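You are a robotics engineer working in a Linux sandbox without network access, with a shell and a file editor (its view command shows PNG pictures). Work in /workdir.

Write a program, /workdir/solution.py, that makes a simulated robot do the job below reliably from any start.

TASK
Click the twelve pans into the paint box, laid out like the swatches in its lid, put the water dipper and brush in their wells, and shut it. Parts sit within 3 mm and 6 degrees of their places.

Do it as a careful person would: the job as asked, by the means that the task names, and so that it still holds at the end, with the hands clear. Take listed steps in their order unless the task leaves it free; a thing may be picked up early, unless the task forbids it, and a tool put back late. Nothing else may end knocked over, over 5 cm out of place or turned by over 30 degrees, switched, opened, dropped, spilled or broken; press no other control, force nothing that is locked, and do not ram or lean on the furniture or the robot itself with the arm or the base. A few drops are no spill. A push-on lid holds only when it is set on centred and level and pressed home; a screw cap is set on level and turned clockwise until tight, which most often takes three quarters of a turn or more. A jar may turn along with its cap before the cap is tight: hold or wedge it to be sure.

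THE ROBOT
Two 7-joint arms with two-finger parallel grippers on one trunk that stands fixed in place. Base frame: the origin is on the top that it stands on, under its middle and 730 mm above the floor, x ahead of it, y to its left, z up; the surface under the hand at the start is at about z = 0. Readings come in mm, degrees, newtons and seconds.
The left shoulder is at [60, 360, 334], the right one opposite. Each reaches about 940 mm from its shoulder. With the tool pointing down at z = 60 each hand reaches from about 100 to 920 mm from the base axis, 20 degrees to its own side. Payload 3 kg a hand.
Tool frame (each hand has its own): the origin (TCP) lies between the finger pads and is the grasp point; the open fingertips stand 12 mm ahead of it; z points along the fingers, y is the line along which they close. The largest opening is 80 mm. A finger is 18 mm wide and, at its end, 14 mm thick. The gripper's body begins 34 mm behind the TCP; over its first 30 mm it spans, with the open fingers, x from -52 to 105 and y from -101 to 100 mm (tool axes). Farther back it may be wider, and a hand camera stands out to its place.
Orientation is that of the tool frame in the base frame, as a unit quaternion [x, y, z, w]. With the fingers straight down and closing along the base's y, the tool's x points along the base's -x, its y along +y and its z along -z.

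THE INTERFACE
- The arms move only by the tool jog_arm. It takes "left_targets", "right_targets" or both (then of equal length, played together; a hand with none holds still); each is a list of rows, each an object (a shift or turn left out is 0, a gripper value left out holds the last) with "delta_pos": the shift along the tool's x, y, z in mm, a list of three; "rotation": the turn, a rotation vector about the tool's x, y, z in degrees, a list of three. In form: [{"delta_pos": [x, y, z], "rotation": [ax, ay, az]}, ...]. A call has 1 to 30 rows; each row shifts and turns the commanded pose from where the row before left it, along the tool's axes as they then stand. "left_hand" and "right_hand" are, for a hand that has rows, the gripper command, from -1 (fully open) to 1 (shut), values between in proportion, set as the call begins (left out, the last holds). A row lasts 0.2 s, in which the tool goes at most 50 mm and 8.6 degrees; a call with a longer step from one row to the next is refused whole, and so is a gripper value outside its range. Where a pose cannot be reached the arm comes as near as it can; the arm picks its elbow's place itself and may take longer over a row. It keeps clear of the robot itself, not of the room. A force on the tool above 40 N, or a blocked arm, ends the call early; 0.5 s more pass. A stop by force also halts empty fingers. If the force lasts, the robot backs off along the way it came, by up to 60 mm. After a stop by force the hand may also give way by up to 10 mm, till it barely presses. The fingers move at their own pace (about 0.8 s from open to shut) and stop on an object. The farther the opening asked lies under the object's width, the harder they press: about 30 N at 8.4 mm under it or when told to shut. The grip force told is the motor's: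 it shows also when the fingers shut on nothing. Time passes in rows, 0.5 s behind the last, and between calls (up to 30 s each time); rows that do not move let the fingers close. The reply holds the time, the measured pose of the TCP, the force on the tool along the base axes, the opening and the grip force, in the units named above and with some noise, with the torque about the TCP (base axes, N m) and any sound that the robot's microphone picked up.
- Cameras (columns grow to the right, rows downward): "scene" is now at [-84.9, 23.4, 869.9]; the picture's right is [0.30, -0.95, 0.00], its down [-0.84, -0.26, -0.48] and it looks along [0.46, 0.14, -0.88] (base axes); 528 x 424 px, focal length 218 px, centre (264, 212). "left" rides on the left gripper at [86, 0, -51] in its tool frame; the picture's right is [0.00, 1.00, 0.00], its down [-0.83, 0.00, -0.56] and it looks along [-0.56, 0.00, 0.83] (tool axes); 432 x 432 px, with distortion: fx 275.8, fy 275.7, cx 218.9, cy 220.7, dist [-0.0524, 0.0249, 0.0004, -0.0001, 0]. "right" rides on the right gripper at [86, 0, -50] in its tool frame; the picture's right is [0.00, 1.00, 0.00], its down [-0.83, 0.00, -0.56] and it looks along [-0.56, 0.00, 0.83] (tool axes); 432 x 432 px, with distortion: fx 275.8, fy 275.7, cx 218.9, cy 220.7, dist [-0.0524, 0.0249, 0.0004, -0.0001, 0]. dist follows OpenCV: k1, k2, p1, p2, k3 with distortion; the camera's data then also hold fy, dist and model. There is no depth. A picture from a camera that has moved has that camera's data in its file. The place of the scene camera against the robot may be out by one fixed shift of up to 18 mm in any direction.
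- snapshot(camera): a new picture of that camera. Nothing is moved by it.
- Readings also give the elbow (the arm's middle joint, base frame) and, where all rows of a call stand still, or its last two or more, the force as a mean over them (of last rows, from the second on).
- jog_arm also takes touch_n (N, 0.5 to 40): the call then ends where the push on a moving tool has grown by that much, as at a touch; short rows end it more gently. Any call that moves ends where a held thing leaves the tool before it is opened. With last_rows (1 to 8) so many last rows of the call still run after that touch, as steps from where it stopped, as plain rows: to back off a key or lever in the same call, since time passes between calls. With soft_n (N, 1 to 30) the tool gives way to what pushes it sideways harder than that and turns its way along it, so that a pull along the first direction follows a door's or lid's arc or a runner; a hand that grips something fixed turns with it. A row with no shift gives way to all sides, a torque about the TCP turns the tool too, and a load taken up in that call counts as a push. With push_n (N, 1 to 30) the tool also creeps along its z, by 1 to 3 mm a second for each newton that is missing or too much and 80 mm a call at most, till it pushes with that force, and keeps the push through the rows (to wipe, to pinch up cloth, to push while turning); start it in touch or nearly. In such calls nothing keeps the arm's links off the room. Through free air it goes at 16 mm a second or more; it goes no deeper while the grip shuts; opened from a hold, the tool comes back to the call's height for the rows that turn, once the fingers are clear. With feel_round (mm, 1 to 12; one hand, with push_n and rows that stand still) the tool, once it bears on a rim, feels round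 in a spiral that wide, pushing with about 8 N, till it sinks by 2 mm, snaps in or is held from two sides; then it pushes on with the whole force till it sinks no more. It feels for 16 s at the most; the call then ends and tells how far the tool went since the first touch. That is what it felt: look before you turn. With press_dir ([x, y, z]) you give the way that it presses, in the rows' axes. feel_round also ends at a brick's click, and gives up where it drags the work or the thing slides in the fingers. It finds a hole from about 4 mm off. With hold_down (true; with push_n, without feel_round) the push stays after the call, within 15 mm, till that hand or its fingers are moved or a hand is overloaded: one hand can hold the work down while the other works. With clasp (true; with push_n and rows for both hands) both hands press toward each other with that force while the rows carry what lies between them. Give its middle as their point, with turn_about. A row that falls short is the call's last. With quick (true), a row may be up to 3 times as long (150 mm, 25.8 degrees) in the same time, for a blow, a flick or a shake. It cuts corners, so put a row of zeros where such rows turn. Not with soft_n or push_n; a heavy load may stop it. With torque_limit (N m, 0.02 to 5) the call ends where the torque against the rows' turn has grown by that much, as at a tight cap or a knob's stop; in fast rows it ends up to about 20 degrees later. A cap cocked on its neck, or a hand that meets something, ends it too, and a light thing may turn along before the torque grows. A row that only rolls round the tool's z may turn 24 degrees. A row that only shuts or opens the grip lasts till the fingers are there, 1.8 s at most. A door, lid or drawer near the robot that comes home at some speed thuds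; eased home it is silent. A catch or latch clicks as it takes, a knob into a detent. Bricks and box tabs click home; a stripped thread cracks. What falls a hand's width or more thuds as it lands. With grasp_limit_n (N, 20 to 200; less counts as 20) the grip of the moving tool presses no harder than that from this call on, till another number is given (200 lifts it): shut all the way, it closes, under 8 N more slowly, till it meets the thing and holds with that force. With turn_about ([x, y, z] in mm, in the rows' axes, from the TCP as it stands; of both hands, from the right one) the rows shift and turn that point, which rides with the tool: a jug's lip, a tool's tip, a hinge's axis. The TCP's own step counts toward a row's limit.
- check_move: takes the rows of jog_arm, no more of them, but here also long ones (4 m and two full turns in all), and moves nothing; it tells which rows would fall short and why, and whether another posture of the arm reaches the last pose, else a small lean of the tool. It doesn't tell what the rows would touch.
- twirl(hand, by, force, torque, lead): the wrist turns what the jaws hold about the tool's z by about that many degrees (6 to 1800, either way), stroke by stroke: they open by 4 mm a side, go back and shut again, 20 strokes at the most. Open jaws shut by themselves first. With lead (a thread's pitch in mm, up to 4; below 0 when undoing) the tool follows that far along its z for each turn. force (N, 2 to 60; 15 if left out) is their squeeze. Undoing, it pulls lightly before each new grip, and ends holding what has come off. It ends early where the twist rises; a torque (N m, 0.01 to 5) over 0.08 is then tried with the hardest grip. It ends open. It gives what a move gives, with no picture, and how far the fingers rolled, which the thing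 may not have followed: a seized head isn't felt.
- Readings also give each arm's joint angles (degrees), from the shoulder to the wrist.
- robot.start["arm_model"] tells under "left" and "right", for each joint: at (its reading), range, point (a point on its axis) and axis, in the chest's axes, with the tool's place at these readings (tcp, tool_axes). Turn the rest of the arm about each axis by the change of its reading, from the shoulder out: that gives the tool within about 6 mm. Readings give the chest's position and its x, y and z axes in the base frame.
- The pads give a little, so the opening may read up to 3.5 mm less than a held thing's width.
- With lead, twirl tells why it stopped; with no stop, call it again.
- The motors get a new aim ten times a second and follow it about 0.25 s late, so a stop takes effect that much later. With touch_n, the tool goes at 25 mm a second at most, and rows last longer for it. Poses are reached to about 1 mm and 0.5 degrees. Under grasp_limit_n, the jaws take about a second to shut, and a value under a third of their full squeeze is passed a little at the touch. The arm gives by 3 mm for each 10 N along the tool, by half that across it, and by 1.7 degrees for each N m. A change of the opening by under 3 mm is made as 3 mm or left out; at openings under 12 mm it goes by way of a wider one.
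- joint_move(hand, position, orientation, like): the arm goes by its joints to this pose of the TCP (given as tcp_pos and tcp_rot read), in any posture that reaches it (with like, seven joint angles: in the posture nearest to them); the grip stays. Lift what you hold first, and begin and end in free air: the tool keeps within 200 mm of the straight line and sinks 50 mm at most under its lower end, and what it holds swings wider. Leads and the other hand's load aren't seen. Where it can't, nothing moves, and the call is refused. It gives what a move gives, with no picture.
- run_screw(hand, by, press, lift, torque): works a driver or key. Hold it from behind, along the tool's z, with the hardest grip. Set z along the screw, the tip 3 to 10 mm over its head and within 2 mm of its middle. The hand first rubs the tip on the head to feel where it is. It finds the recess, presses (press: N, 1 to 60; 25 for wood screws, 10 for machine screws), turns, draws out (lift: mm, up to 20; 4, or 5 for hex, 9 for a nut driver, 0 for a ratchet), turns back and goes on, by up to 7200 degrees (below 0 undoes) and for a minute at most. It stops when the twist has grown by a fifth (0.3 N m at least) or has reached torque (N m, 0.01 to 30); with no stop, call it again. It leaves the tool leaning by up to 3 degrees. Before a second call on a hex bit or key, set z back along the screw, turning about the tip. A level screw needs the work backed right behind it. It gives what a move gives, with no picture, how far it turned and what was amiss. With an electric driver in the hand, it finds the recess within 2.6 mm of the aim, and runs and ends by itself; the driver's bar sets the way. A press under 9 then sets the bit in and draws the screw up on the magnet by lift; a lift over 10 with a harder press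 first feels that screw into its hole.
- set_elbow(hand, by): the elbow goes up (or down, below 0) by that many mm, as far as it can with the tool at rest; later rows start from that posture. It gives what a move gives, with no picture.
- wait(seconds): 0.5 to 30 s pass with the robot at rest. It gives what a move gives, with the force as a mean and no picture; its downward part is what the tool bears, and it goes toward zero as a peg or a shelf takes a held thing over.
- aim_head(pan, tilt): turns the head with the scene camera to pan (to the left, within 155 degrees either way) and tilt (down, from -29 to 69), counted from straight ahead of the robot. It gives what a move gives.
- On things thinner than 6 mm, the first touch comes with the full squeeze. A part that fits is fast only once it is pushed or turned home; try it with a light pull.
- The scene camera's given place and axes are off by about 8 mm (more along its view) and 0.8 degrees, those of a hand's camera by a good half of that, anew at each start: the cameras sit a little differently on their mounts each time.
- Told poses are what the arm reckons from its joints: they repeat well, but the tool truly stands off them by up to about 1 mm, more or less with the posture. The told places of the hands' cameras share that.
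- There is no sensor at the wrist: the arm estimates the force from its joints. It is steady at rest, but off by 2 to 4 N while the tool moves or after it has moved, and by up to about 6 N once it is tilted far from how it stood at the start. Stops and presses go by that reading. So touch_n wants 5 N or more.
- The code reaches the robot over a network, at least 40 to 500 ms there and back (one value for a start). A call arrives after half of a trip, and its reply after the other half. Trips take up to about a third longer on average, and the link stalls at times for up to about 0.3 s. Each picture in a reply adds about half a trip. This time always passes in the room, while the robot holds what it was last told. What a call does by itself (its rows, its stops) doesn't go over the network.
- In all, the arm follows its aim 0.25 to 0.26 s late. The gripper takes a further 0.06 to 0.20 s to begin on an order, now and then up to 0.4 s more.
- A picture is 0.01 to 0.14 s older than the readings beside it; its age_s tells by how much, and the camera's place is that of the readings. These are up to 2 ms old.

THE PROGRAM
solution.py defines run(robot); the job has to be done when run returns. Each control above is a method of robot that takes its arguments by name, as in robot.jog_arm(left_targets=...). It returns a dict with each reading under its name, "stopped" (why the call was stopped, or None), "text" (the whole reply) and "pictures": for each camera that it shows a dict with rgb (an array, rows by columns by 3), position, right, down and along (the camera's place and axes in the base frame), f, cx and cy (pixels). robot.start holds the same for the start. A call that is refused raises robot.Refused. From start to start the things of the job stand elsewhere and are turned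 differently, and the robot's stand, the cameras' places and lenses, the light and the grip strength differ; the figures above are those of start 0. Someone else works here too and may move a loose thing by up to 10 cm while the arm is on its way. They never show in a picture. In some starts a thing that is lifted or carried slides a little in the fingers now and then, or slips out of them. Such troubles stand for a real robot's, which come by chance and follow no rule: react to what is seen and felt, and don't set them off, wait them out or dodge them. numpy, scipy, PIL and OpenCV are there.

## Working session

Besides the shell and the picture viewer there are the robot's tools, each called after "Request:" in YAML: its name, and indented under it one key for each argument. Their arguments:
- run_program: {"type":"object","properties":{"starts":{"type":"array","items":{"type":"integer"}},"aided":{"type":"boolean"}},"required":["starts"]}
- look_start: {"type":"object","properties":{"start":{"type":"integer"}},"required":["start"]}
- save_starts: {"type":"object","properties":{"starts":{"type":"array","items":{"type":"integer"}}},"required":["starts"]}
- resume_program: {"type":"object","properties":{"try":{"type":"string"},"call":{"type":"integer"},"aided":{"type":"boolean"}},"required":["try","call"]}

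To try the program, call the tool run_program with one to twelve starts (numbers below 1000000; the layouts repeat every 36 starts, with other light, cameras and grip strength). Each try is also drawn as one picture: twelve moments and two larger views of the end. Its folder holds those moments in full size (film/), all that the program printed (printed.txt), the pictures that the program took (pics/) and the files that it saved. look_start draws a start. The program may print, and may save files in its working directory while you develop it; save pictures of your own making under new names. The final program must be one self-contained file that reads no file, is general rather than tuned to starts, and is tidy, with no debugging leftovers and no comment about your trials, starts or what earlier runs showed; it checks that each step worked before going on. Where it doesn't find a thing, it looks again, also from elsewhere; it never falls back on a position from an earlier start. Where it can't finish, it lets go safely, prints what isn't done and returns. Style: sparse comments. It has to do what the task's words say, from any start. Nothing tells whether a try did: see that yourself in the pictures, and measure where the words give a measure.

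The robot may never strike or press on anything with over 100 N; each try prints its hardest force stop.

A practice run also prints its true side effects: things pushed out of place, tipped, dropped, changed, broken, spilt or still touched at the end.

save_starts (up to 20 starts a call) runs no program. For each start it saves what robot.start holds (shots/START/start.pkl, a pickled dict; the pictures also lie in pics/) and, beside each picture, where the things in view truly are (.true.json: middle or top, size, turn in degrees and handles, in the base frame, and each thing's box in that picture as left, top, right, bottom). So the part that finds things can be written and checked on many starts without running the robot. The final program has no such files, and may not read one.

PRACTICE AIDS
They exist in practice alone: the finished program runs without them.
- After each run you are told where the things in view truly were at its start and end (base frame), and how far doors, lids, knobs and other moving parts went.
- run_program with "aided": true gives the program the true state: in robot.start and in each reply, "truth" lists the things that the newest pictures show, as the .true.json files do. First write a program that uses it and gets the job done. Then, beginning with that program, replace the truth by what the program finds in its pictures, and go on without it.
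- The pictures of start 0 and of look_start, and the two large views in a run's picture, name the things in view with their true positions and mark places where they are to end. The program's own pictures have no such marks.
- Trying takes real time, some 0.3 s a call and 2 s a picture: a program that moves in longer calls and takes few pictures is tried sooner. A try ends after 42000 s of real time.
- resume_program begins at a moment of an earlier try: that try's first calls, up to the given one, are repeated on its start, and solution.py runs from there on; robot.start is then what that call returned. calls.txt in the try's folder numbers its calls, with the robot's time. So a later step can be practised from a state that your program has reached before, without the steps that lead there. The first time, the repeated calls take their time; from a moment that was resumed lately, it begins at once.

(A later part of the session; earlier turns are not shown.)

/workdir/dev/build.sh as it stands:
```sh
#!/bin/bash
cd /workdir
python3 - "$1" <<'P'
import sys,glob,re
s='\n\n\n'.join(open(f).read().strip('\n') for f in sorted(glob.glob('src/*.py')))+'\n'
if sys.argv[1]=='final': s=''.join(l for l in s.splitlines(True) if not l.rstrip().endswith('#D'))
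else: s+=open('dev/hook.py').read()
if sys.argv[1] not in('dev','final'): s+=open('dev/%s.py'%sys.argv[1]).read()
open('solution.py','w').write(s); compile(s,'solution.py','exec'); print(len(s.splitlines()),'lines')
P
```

```bash
cd /workdir && sed -n 1,520p src/f_job.py
```

```text
# Grasps

HOVER = 40.0
MOST_ATTEMPTS = 70
DETOUR, OTHER_ARM = 12.0, 7.0
GRIP_HEIGHT = {PAN: 12.0, DIPPER: 11.0, BRUSH: 9.7}
PLAY = {PAN: 1.0, DIPPER: 1.8, BRUSH: 2.8}
SET_DOWN_LEANS = np.arange(-21.0, 46.0, 6.0)
NUDGES = ((0, 0), (0, 0), (0.7, 0), (-0.7, 0), (0, 0.7), (0, -0.7), (1.4, 0), (-1.4, 0))


def seating_grasps(shape):
    """Tool poses in the part's frame from which it can go straight into its seat, with their costs."""
    spin, along = grid(np.arange(0, 360, 15 if shape is DIPPER else 180),
                       (-14, 2, -30) if shape is BRUSH else (0,)).T
    grasps = pose(turn(EZ, spin) @ DOWN, along[:, None] * EX + GRIP_HEIGHT[shape] * EZ)
    return grasps, np.abs(along - along[0]) / 8


def bite(shape, grasps, across):
    """How much of the pads, from 0 to 1, has two opposite faces of a box-shaped part between them."""
    pads = grid(np.arange(-7.5, 8, 3), [0], np.arange(-1, 11, 2.2))
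    points = grasps[:, None, :3, 3] + pads @ np.swapaxes(grasps[:, :3, :3], 1, 2)
    closing, outside = grasps[:, None, :3, 1], 0
    for face in np.array([-1, 1]) * dot(np.abs(across), shape.half):
        met = points + closing * ((face - points @ across) / (closing @ across))[..., None]
        outside = np.maximum(outside, (np.abs(met) - shape.half).max(-1))
    return np.maximum(1 - outside / 5, 0).mean(1)


def undercut(grasps, up):
    """How far both pads reach below a part's middle."""
    x, y, z, origin = (up @ grasps[:, :3]).T
    return 7.5 * np.abs(x) - 6 * np.abs(y) - TIP * z - origin


def fetching_grasps(shape, T):
    """Grasps that only serve to bring a part into the open and set it upright, with their costs."""
    skews, backs, lifts = (0, -12, 12, -24, 24, -39, 39), (7, 11), (0, 2.5, 5)
    if shape is PAN:
        frames = [(frame, side * along, cost + 3 * abs(side)) for side in (0, -1, 1)
                  for frame, along, cost in ((np.eye(3), 6, 0), (turn(EZ, 90), 11, 1.5), (turn(EX, 90), 10, 3))]
    elif shape is DIPPER:
        frames, skews = [(turn(EZ, spin), 0, 0) for spin in range(0, 180, 15)], (0,)
    else:
        frames = [(np.eye(3), along, abs(along + 14) / 10) for along in (-14, 10, -35, -52, 38)]
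        skews, backs, lifts = skews + (-55, 55), (7,), np.arange(0, 8, 0.8)
    flip, pitch, roll, skew, back, lift = grid(
        (0, 180), np.arange(0, 360, 7.5), (0, -12, 12, -24, 24), skews, backs, lifts).T
    up, set_down_ups = T[2, :3], turn(EY, -SET_DOWN_LEANS) @ -EZ
    skewed, turned = turn(up, skew), turn(EZ, flip) @ turn(EY, pitch) @ turn(EX, roll)
    grasps, costs = [], []
    for frame, along, cost in frames:
        R = skewed @ frame @ turned
        tools = backed(pose(R, along * np.cross(frame[:, 1], up) + lift[:, None] * up), back[:, None])
        lean = angle_between(R[:, :, 2], -up)
        reach = TIP + 2 - undercut(tools, up) if shape is BRUSH else back - lift * (R[:, :, 2] @ up)
        tilt_left = angle_between(R[:, None, 2], set_down_ups).min(1)
        total = (cost + lean / 15 + np.abs(roll) / 4 + np.abs(skew) / 5 + (reach - 7) / 3
                 + tilt_left / 6 + 8 * (tilt_left > 40) + 12 * (tilt_left > 118)
                 + (shape is BRUSH) * np.abs(skew) * lean / 150)
        good = (lean < 55) & (reach >= 7) & (reach < TIP)
        firmness = bite(shape, tools[good], frame[:, 1]) if shape is PAN else 1.0
        grasps.append(tools[good])
        costs.append(total[good] + 25 * np.maximum(0.55 - firmness, 0))
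    return np.concatenate(grasps), np.concatenate(costs)


def width_across(shape, grasps):
    across = np.abs(grasps[..., :3, 1])
    if shape is DIPPER:
        return 2 * (shape.half[0] * norm(across[..., :2]) + shape.half[2] * across[..., 2])
    if shape is BRUSH:
        return (12.5 + 18 * across[..., 0]) / norm(across[..., 1:])
    return 2 * across @ shape.half


def grasp_options(part):
    """Grasps in the part's frame, finger openings, costs, and whether each serves for seating."""
    seating, cheap = seating_grasps(part.shape)
    fetching, dear = fetching_grasps(part.shape, part.pose)
    grasps, costs = np.concatenate([seating, fetching]), np.r_[cheap, dear + DETOUR]
    direct = np.arange(len(grasps)) < len(seating)
    if part.failures > 1:
        costs = costs + np.random.default_rng(part.failures).uniform(0, 12, len(costs)) + DETOUR * direct
    width = width_across(part.shape, grasps)
    openings = np.ceil(np.r_[width + 14, width + 6])
    return np.r_[grasps, grasps], openings, np.r_[costs, costs + 6], np.r_[direct, direct]


def lid_sweep(along, flip, tilt, aside):
    """Tool poses in the box's frame that take the lid's edge between the open fingers and lead it down."""
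    poses = []
    for angle in np.linspace(LID_OPEN + 4, 12, 15):
        lowering = np.clip((110 - angle) / 50, 0, 1)
        corner = apply(lid_frame(np.eye(4), angle), (along, LID_LENGTH, -LID_DEPTH * (1 - lowering)))
        R = turn(EX, np.interp(angle, (12, LID_OPEN), (tilt, -tilt))) @ DOWN
        pad = (0, LID_CAGE / 2 * (1 - 2 * lowering), -2)
        poses.append(pose(R @ turn(EY, aside) @ turn(EZ, flip), corner - R @ pad))
    return np.array([backed(poses[0], 45)] + poses + [backed(poses[-1], 45)])


def lid_sweeps():
    ways = grid((-45, 45, -75, 75), (0, 180), (30, 20), (0, -15, 15, -30, 30))
    return np.array([lid_sweep(*way) for way in ways]), np.abs(ways) @ (0.1, 0, -0.3, 0.1)


def ways_into(seat):
    """Tool paths in the box's frame that end at a part in its seat, with their costs."""
    grasps, costs = seating_grasps(seat.shape)
    return seat.pose @ np.stack([backed(grasps, HOVER), grasps], 1), costs


class Hand:
    """Takes loose parts up and sets them down."""

    def __init__(self, scene, arm):
        self.scene, self.arm = scene, arm
        self.part = self.held = None

    def hold(self, part, held):
        self.part, self.held = part, held
        self.arm.load = part.shape.block(held)

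    def let_go(self, wider):
        self.arm.load = self.part = None
        self.arm.grip(min(self.arm.opening + wider, 80))

    def approaches(self, part, grasps, openings, costs):
        sizes, size_of = np.unique(openings, return_inverse=True)
        bodies = np.array([hand_blocks(size) for size in sizes])[size_of]
        goals = part.pose @ grasps
        return np.stack([backed(goals, HOVER), goals], 1), costs, bodies, self.scene.obstacles(part), 1.0

    def effort(self, part):
        """How awkward the best grasp of a part is for this hand."""
        return self.arm.effort(*self.approaches(part, *grasp_options(part)[:3]))

    def last_look(self, part):
        """The part's pose as the camera has it from just above the grasp."""
        scene = self.scene
        if self.arm is not scene.arm:
            return part.pose
        view = scene.camera.shoot()
        fit = fit_part([view] + part.views[:2], part.shape, part.pose, (1, 1, 0.5, 0.3, 0.3, 2),
                       scene.occluders(part))
        note('  hover', untwist(inv(part.pose) @ fit.pose), fit.match, fit.pose[:3, 3])  #D
        if not scene.borne_out(part, fit.pose, [view]) and part.failures < 2:
            raise Trouble(f'the {part.shape.name} does not lie as it did')
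        return fit.pose

    def reach_down(self, goal):
        """Creep to the goal, as a stop takes effect late."""
        arm = self.arm
        for _ in range(2):
            if arm.move(goal, step=1.5, touch_n=8) or norm(arm.tool[:3, 3] - goal[:3, 3]) < 2:
                return
        arm.move(backed(arm.command, HOVER))
        raise Trouble('the fingers met something on their way down')

    def pick(self, part):
        """Take a part up; True if the grasp serves for seating it."""
        arm, shape = self.arm, part.shape
        grasps, openings, costs, direct = grasp_options(part)
        k = arm.begin_any(*self.approaches(part, grasps, openings, costs))
        if k is None:
            raise Trouble(f'no way to take hold of a {shape.name}')
        note('grasp', arm.side, 'direct' if direct[k] else 'FETCH', untwist(grasps[k]), 'cost', costs[k], 'lean', angle_between((part.pose @ grasps[k])[:3, 2], -EZ), arm.joints)  #D
        arm.grip(openings[k])
        lying = self.last_look(part)
        goal = lying @ grasps[k]
        arm.move(backed(goal, 24))
        goal = shifted(goal, np.clip(arm.command[:3, 3] - arm.tool[:3, 3], -1, 1) * 0.5)
        self.reach_down(goal)
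        arm.grip(0)
        width = width_across(shape, grasps[k])
        note('  gripped', arm.opening, width, arm.tool[:3, 3] - goal[:3, 3])  #D
        if arm.opening < 4.5:
            arm.grip(openings[k])
            arm.move(backed(arm.command, HOVER))
            raise Trouble(f'the fingers missed a {shape.name}')
        held = inv(arm.tool) @ lying
        if shape is DIPPER:
            held = pose(swing(-EZ, held[:3, 2]) @ DOWN, held[:3, 3])
        if shape is BRUSH and not direct[k]:
            held = pose(swing(held[:3, 0], held[:3, 0] * (1, 0, 1))) @ held
        self.scene.parts.remove(part)
        self.hold(part, pose(held[:3, :3], held[:3, 3] * (1, 0, 1)))
        arm.move(shifted(backed(arm.command, 4), 4 * EZ), backed(arm.command, HOVER), step=12)
        return direct[k] and abs(arm.opening + 0.8 - width) < 2.5

    def set_down(self):
        """Put the held part, as upright as the grasp allows, on a free place within easy reach."""
        arm, scene, shape = self.arm, self.scene, self.part.shape
        spots = apply(scene.board, grid(np.arange(-330, 331, 30), np.arange(-75, 136, 30), [0]))
        spots = spots[spots[:, 0] > 220]
        tall = np.array(scene.box_blocks() + list(ROBOT_FEET))
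        room = np.minimum(distance_to(spots, np.array(scene.loose_blocks() + list(tall))).min(1),
                          distance_to(spots + 40 * EZ, tall).min(1) - 40)
        awkward = (np.maximum(norm(shape.half) + 50 - room, 0) / 2 + norm(spots - arm.tool[:3, 3]) / 100
                   + scene.out_of_the_way(spots) / 5)
        spot, yaw, lean = grid(np.argsort(awkward)[:12], np.arange(0, 360, 30), SET_DOWN_LEANS).T
        spot = spot.astype(int)
        R = turn(EZ, yaw) @ DOWN @ turn(EY, lean) @ self.held[:3, :3]
        rests = pose(R, spots[spot] + shape.depth(R)[:, None] * EZ)
        goals = rests @ inv(self.held)
        costs = awkward[spot] + angle_between(R[:, :, 2], EZ) / 3
        paths = np.stack([shifted(goals, HOVER * EZ), shifted(goals, 3 * EZ)], 1)
        k = arm.begin_any(paths, costs, arm.body(min(arm.opening + 14, 80)), scene.obstacles(), 2.0)
        if k is None:
            raise Trouble(f'no place to set a {shape.name} down')
        note('set down', rests[k][:3, 3], 'lean', lean[k], 'tilt', angle_between(R[k, :, 2], EZ))  #D
        arm.move(shifted(goals[k], 18 * EZ), step=15)
        arm.touch(-EZ, 19, step=1.5)
        scene.parts.append(Part(shape, rests[k], self.part.colours))
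        self.let_go(14)
        arm.move(shifted(backed(arm.command, HOVER), 5 * EZ), step=15)
        arm.grip(80)

    def drag(self, part):
        """Bear on a part with shut fingertips and draw it toward more room; False if there is no way."""
        arm, scene, shape, centre = self.arm, self.scene, part.shape, part.pose[:3, 3]
        obstacles, shifts = scene.obstacles(part), 32 * RING[::3]
        walls = np.array([b for b in np.r_[obstacles, ROBOT_FEET] if corners(b)[:, 2].max() > centre[2]])
        now, soon, then = (clearance(placed([shape.block(part.pose)], pose(p=share * shifts)), walls, 60.0)
                           for share in (0, 0.3, 1))
        gain = then - now + (scene.out_of_the_way(centre) - scene.out_of_the_way(centre + shifts)) / 2
        ways = np.flatnonzero((gain > 8) & (np.minimum(soon, then) > np.minimum(now - 0.5, 2)))
        if len(ways) == 0:
            return False
        way, yaw, lean = grid(ways, np.arange(0, 360, 20), (0, -20, 20, -40, 40, -55)).T
        way, R = way.astype(int), turn(EZ, yaw) @ DOWN @ turn(EY, lean)
        edge = TIP * R[:, :, 2] - 9 * np.sign(lean)[:, None] * R[:, :, 0]
        goals = pose(R, centre + shape.depth(part.pose[:3, :3]) * EZ - edge)
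        paths = np.stack([backed(goals, HOVER), goals, shifted(goals, shifts[way])], 1)
        arm.grip(0)
        k = arm.begin_any(paths, np.abs(lean) / 10 - gain[way] / 2, arm.body(), obstacles, 1.0)
        if k is None:
            return False
        note('DRAG', shape.name, centre, shifts[way[k]], 'lean', lean[k], 'gain', gain[way[k]])  #D
        arm.move(backed(shifted(goals[k], 7 * EZ), 6), shifted(goals[k], 7 * EZ), step=12)
        arm.touch(-EZ, 15)
        bearing = shifted(arm.command, -2 * EZ)
        arm.move(bearing, shifted(bearing, shifts[way[k]]), step=4)
        note('  dragged', arm.tool[:3, 3] - goals[k, :3, 3], arm.force)  #D
        arm.move(shifted(arm.command, 7 * EZ), backed(shifted(arm.command, 7 * EZ), HOVER), step=12)
        arm.grip(80)
        return True

    def recover(self):
        """Free the hand after a step that failed."""
        arm = self.arm
        if arm.load is not None:
            with contextlib.suppress(Dropped):
                arm.move(shifted(arm.command, 20 * EZ), step=10)
                self.set_down()
        if self.part:
            self.scene.leads.append(np.r_[arm.tool[:2, 3], 13.0])
            self.part = None
        arm.move(shifted(arm.command, 15 * EZ))
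        arm.grip(80)

    def withdraw(self):
        arm = self.arm
        if arm.load is not None:
            arm.load = None
            arm.touch(-EZ, arm.tool[2, 3], step=1.5)
            self.let_go(10)
        arm.move(shifted(backed(arm.command, 40), EZ * max(120 - arm.command[2, 3], 0)))


# The job

class Job:
    def __init__(self, robot):
        self.scene = scene = Scene(robot)
        self.arm, self.camera = scene.arm, scene.camera
        self.hand, self.helper = Hand(scene, scene.arm), Hand(scene, Arm(robot, 'right', scene.obstacles))
        self.slides, self.attempts, self.shut = collections.Counter(), 0, False

    def check_hold(self, view):
        """See how far the held part has slid down in the fingers; False if it is not to be relied on."""
        part, held, tool = self.hand.part, self.hand.held, view.tool
        fits = [fit_part([view], HELD_PAN if part.shape is PAN else part.shape, tool @ shifted(held, slide * EZ),
                         (0.15, 0.6, 1.5, 0.3, 0.8, 1), axes=tool[:3, :3], reaches=(1.6, 1, 1))
                for slide in (0, 1.5, 3)]
        fit = max(fits, key=lambda fit: fit.evidence + 8 * (fit is fits[0]))
        slide = (inv(tool) @ fit.pose - held)[:3, 3]
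        note('  held', untwist(pose(DOWN) @ held), 'slide', slide, rotvec((inv(tool) @ fit.pose @ inv(held))[:3, :3]), np.array([f.evidence for f in fits]))  #D
        if fit.evidence < (15 if abs(slide[2]) < 1 else 35) or not -1.5 < slide[2] < 4:
            return False
        self.hand.hold(part, shifted(held, slide * (0, 0.5, 1)))
        return True

    def carry_over(self, seat, held):
        """Bring the held part over its seat; tell the seat's pose in the box as it will be entered."""
        arm, scene = self.arm, self.scene
        homes = seat.pose @ pose(turn(EZ, [0] if seat.shape is BRUSH else [0, 180]))
        goals = scene.box @ homes @ inv(held)
        paths = np.stack([shifted(goals, 20 * scene.box[:3, 2]), goals], 1)
        costs = np.abs((inv(scene.box) @ goals @ self.camera.mount)[:, 0, 3]) / 60
        k = arm.begin_any(paths, costs, arm.body(), np.array(scene.furniture()), 1.0)
        if k is None:
            raise Trouble(f'no way to carry a {seat.shape.name} to its well')
        arm.sounds = ''
        return homes[k]

    def insert(self, k):
        """Lower the held part into its seat, looking and feeling for the way in."""
        arm, scene, seat, shape = self.arm, self.scene, SEATS[k], SEATS[k].shape
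        home = self.carry_over(seat, self.hand.held)
        for nudge in NUDGES:
            view = self.camera.shoot()
            if not scene.track_box(view):
                home = self.carry_over(seat, self.hand.held)
                continue
            if not self.check_hold(view) and self.slides[k] < 3:
                self.slides[k] += 1
                raise Trouble(f'the {shape.name} has slid in the fingers')
            up = scene.box[:3, 2]
            goal = scene.box @ shifted(home, (*nudge, 0)) @ inv(self.hand.held)
            above = shifted(goal, up * (WELL_DEPTH + 2))
            height = max(dot(arm.command[:3, 3] - above[:3, 3], up), 3)
            arm.move(shifted(above, up * height), step=6)
            self.hand.reach_down(above)
            arm.settle(above, 0.25)
            note('  above', (arm.tool[:3, 3] - above[:3, 3]) @ scene.box[:3, :3], rotvec(above[:3, :3].T @ arm.tool[:3, :3]))  #D
            for _ in range(2):
                arm.touch(-up, dot(arm.tool[:3, 3] - goal[:3, 3], up) + 1.0)
                left = dot(arm.tool[:3, 3] - goal[:3, 3], up)
                note('  touch', (arm.tool[:3, 3] - goal[:3, 3]) @ scene.box[:3, :3], arm.force)  #D
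                if left < WELL_DEPTH - 1.7 * (shape is not BRUSH):
                    return
            note('  BLOCKED', nudge)  #D
            arm.move(shifted(arm.command, 6 * up), step=6)
        raise Trouble(f'a {shape.name} would not go into its well')

    def press_on(self, point, sound, limit):
        """Press on a point of the box with shut fingertips; tell how high above it they were stopped."""
        arm, box = self.arm, self.scene.box
        up = box[:3, 2]
        goal = pose(swing(arm.command[:3, 2], -up) @ arm.command[:3, :3], apply(box, point) + TIP * up)
        arm.move(shifted(goal, 10 * up), step=15)
        arm.grip(0)
        arm.move(shifted(goal, 5 * up))
        for _ in range(2):
            arm.touch(-up, dot(arm.tool[:3, 3] - goal[:3, 3], up) + 4, step=1.5)
            height = dot(arm.tool[:3, 3] - goal[:3, 3], up)
            if height < 2.5:
                break
        note('  top', height, arm.sounds)  #D
        if -3 < height < 3.5:
            arm.press(-up, sound, limit)
        arm.move(shifted(goal, 30 * up), step=15)
        return height

    def is_seated(self, k, view):
        scene, (shape, home) = self.scene, SEATS[k]
        others = contents(scene.box, scene.filled - {k})
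        deck = block((*-BOX_HALF, -BOX_HEIGHT), (*BOX_HALF, -1), scene.box)
        fit = fit_part([view], shape, scene.box @ home, (1, 0.5, 1, 2, 2, 2), others + [deck], scene.box[:3, :3])
        off = untwist(inv(scene.box @ home) @ fit.pose)
        note('  seated', k, off, np.array(fit[1:]))  #D
        return fit.match > 0.25 and fit.evidence > 25 and norm(off[:3]) < PLAY[shape] and norm(off[3:]) < 5

    def examine(self, part):
        """Take a close look at a part, from a new side after each failure."""
        scene, place = self.scene, part.pose[:3, 3]
        distance = 180 if part.shape is BRUSH else 145
        facing = part.pose[:3, 2] * LEVEL * 0.7 + EZ
        if part.failures:
            facing = facing + 0.4 * turn(EZ, 130 * part.failures) @ EX
        views = [] if scene.on_box(place) else scene.look(place, distance, facing)
        if not scene.showing(views, place, part):
            views += scene.look_round(place, distance, next(scene.headings))
        scene.review(views, part)

    def stow(self, part):
        """One attempt at bringing a part nearer to its seat."""
        scene = self.scene
        self.examine(part)
        if part not in scene.parts:
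            return
        k, doubt = scene.seats_for_parts().get(part, (None, np.inf))
        note('STOW', part.shape.name, k, doubt, part.pose[:3, 3], len(part.colours), 't', self.arm.reading['t'])  #D
        sole_choice = PAN not in scene.missing() or part.failures > 3
        if part.colours and doubt > 0.5 * (1 + part.failures * sole_choice):
            if part.pose[2, 2] > 0.5 and not scene.on_box(part.pose[:3, 3]):
                raise Trouble('the colour of a pan is in doubt')
            doubt = np.inf
        if k is not None:
            self.bring_box_to_hand(*ways_into(SEATS[k]))
        if np.isfinite(doubt) and scene.lies_in(part, k):
            self.revisit(k)
            scene.parts.remove(part)
        elif self.needs_helper(part):
            self.fetch(part)
        elif self.hand.pick(part) and np.isfinite(doubt):
            self.insert(k)
            self.secure(k)
        else:
            self.hand.set_down()
        if part.shape is PAN and not scene.free_seats(PAN):
            self.bring_box_to_hand(*lid_sweeps())

    def needs_helper(self, part):
        """Whether the right hand is much better placed for a part; room is made for a stubborn one."""
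        effort = self.hand.effort(part)
        if effort < DETOUR + OTHER_ARM:
            return False
        stubborn = part.failures > 0 if np.isinf(effort) else part.failures > 1 and not part.freed
        part.freed = stubborn and self.make_room(part)
        if part.freed:
            raise Trouble(f'a {part.shape.name} had to be freed first')
        if part.failures % 2 and np.isfinite(effort):
            return False
        return max(self.helper.effort(part), DETOUR + 3) + OTHER_ARM < effort

    def fetch(self, part):
        """Have the right hand bring a part within the left one's reach."""
        self.arm.park()
        try:
            self.helper.pick(part)
            self.helper.set_down()
        finally:
            self.helper.recover()
            self.helper.arm.park()

    def make_room(self, part):
        """Take a close neighbour away, drag the part, or slide the box; False if none of it would help."""
        scene, place = self.scene, part.pose[:3, 3]
        for other, bounds in zip(scene.parts, scene.loose_blocks()):
            if other is not part and distance_to(place, bounds[None]) < 45 and self.hand.effort(other) < 2 * DETOUR:
                self.hand.pick(other)
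                self.hand.set_down()
                return True
        if part.failures % 3 and self.hand.drag(part):
            return True
        blocks, shifts = np.array(scene.box_blocks()), scene.box_shifts([36])
        if len(shifts) == 0 or distance_to(place + 60 * EZ, blocks).min() > 130:
            return False
        self.draw_box(shifts[distance_to(place + 40 * EZ - shifts, blocks).min(1).argmax()])
        return True

    def bring_box_to_hand(self, paths, costs):
        """Slide the box, if need be, to where one of the tool paths in its frame can be followed."""
        scene = self.scene

        def effort(shift, margin):
            return self.arm.effort(shifted(scene.box, shift) @ paths, costs + norm(shift) / 10,
                                   hand_blocks(LID_CAGE), np.array(scene.furniture()), margin)

        for _ in range(3):
            if np.isfinite(effort(np.zeros(3), 4.0)):
                return
            shifts = scene.box_shifts([40, 70, 100, 130])
            efforts = [max(effort(share * shift, 6.0) for share in (0.9, 1)) for shift in shifts]
            if np.isinf(efforts).all():
                return
            self.draw_box(shifts[np.argmin(efforts)])

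    def draw_box(self, shift):
        """Slide the box by one of its pans, and click that home again."""
        arm, scene = self.arm, self.scene
        holds = [(k, way) for k in scene.filled if SEATS[k].shape is PAN for way in ways_into(SEATS[k])[0]]
        if not holds:
            return
        paths = np.array([[*scene.box @ way, shifted(scene.box @ way[1], shift)] for _, way in holds])
        costs = [norm(WELLS[k] - (0, 40)) / 10 for k, _ in holds]
        i = arm.begin_any(paths, costs, arm.body(), np.array(scene.furniture()), 1.0)
        if i is None or not scene.track_box(self.camera.shoot()):
            return
        k, (_, grasp) = holds[i]
        goal = scene.box @ grasp
        note('DRAW BOX', shift, k)  #D
        arm.grip(36)
        arm.sounds = ''
        arm.move(backed(goal, 12), step=15)
        arm.settle(backed(goal, 12), 0.5)
        self.hand.reach_down(goal)
        arm.grip(0)
        arm.move(shifted(arm.command, 0.7 * EZ), shifted(arm.command, shift + 0.7 * EZ), step=4.5)
        scene.box = arm.tool @ inv(grasp)
        self.secure(k, presses=3 if 'pop' in arm.sounds else 1)

    def secure(self, k, presses=3):
        """Let go of a part in its seat, click it home if it is a pan, and hear, feel or see that it sits."""
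        arm, scene, (shape, home) = self.arm, self.scene, SEATS[k]
        self.hand.let_go(5)
        arm.move(shifted(arm.command, scene.box[:3, 2] * (16 if shape is PAN else 45)), step=10)
        height = np.inf
        for _ in range(presses if shape is PAN else 0):
            height = self.press_on(home[:3, 3] + shape.half[2] * EZ, 'snap', 34)
            if height > 3.5 or 'snap' in arm.sounds:
                break
        arm.grip(80)
        view = self.camera.shoot()
        scene.filled.add(k)
        scene.track_box(view)
        if not (self.is_seated(k, view) or 'snap' in arm.sounds or abs(height) < 0.9):
            scene.strike_off(k)

    def revisit(self, k):
        """Secure a part that lies in its seat already."""
        self.carry_over(SEATS[k], inv(seating_grasps(SEATS[k].shape)[0][0]))
        self.secure(k)

    def next_part(self):
        """Strays on the box come first, then the pans, the nearest of them first."""
        scene, origin = self.scene, self.arm.tool[:3, 3]

        def turn_of(part):
            place = part.pose[:3, 3]
            stray = scene.on_box(place) and part.failures < 2
            rank = norm(place - origin) if part.shape is PAN else -part.evidence
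            return not stray, (PAN, DIPPER, BRUSH).index(part.shape), part.failures, rank

        return min((part for part in scene.seats_for_parts() if part.failures < 8), default=None, key=turn_of)

    def fill(self):
```

```bash
cd /workdir && sed -n 520,600p src/f_job.py && dev/build.sh final && python3 dev/lint.py && grep -n "note(" solution.py | head; sed -n 1,40p solution.py
```

```text
    def fill(self):
        scene, fruitless = self.scene, 0
        while self.attempts < MOST_ATTEMPTS:
            scene.follow_leads()
            part = self.next_part()
            if scene.missing() and fruitless < (1 if part and part.shape is PAN else 3):
                scene.search_everywhere(wary=fruitless == 0)
                fruitless += bool(scene.missing()) or fruitless > 0
                part = self.next_part()
            if part is None:
                return
            self.attempts += 1
            try:
                self.stow(part)
            except Trouble as trouble:
                print(f'Trying again: {trouble}.')
                part.failures += 1
                self.hand.recover()
                scene.check_box()

    def inspect(self):
        """Look the filled box over; False if something turns out not to sit in its seat."""
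        scene = self.scene
        doubtful = set(scene.filled)
        for lean, distance in ((0, 200), (20, 190), (-20, 190), (0, 150)):
            if not doubtful:
                break
            middle = apply(scene.box, [SEATS[k].pose[:3, 3] for k in doubtful]).mean(0)
            for view in scene.look(middle, distance, scene.box[:3, :3] @ turn(EX, lean) @ EZ):
                scene.track_box(view)
                doubtful = {k for k in doubtful if not self.is_seated(k, view)}
        for k in doubtful:
            self.revisit(k)
        return doubtful <= scene.filled

    def shut_lid(self):
        arm, scene = self.arm, self.scene
        sweeps, costs = lid_sweeps()
        for attempt in range(3):
            if attempt == 0 or scene.regain_box():
                self.bring_box_to_hand(sweeps, costs)
            arm.grip(LID_CAGE)
            k = arm.begin_any(scene.box @ sweeps, costs, arm.body(), np.array(scene.furniture()), 2.0)
            if k is None:
                raise Trouble('the lid is out of reach')
            note('lid', k, costs[k], arm.joints)  #D
            arm.sounds = ''
            arm.move(*scene.box @ sweeps[k, 1:], step=11)
            height = self.press_on(np.array([0, 14 - BOX_HALF[1], LID_DEPTH]), 'click', 32)
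            self.shut = height < 4 and 'click' in arm.sounds
            if self.shut:
                return
            arm.grip(80)
        raise Trouble('the lid did not click shut')

    def work(self):
        self.helper.arm.park()
        self.scene.explore()
        for _ in range(3):
            self.fill()
            if self.inspect():
                break
        if len(self.scene.filled) == len(SEATS):
            self.shut_lid()

    def undone(self):
        counts = ((shape.name, len(self.scene.free_seats(shape))) for shape in (PAN, DIPPER, BRUSH))
        return [f'{n} {name} not in place' for name, n in counts if n] + ['lid not shut'] * (not self.shut)


def run(robot):
    job = Job(robot)
    for step in (job.work, job.helper.withdraw, job.hand.withdraw):
        try:
            step()
        except Exception as trouble:
            print(f'Stopped: {trouble}.')
    print('Not done: ' + ', '.join(job.undone()) + '.' if job.undone() else 'The paint box is filled and shut.')
1965 lines
unused top: ['run']
undefined y top
undefined i top
undefined x top
undefined well top
undefined shape top
undefined xy top
longest 116
"""Fill the paint box like the swatches in its lid, stow the dipper and the brush, and shut it.

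The left arm does the work, guided by its hand camera; the right one only fetches what lies
out of the left one's reach. Lengths are in mm, angles in degrees.
The box frame lies in the middle of the deck: x toward the dipper's well, y toward the hinge.
"""
import collections
import contextlib
import heapq
import itertools

import cv2
import numpy as np
from scipy.optimize import linear_sum_assignment
from scipy.spatial.transform import Rotation

EX, EY, EZ = np.eye(3)
LEVEL = np.array([1.0, 1.0, 0.0])
DOWN = np.diag([-1.0, 1.0, -1.0])
TIP = 12.3

BOX_HALF = np.array([100.0, 67.5])
BOX_HEIGHT = 14.0
DECK_HALF = np.array([95.9, 63.5])
WELLS = [np.array([-78.0 + 23.5 * i, y]) for y in (44.0, -6.0) for i in range(6)]
WELL_HALF = np.array([10.1, 15.6])
WELL_DEPTH = 5.0
DIPPER_WELL, DIPPER_WELL_RADIUS = np.array([73.0, 22.0]), 17.55
GROOVE, GROOVE_HALF = np.array([0.0, -49.0]), np.array([76.8, 6.6])
HINGE_Y, LID_LENGTH, LID_DEPTH, LID_WALL, LID_OPEN = 68.5, 136.0, 16.5, 2.5, 150.0
LID_CAGE = 46.0
SWATCHES = np.array([(x, 93.5 if y > 0 else 46.5, -14.0) for x, y in WELLS])
BOARD_HALF, BOARD_HEIGHT = np.array([380.0, 165.0]), 8.0
AREA = np.array([(-20.0, -190.0), (970.0, 424.0)])


class Trouble(Exception):
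    """A step did not work out."""
```

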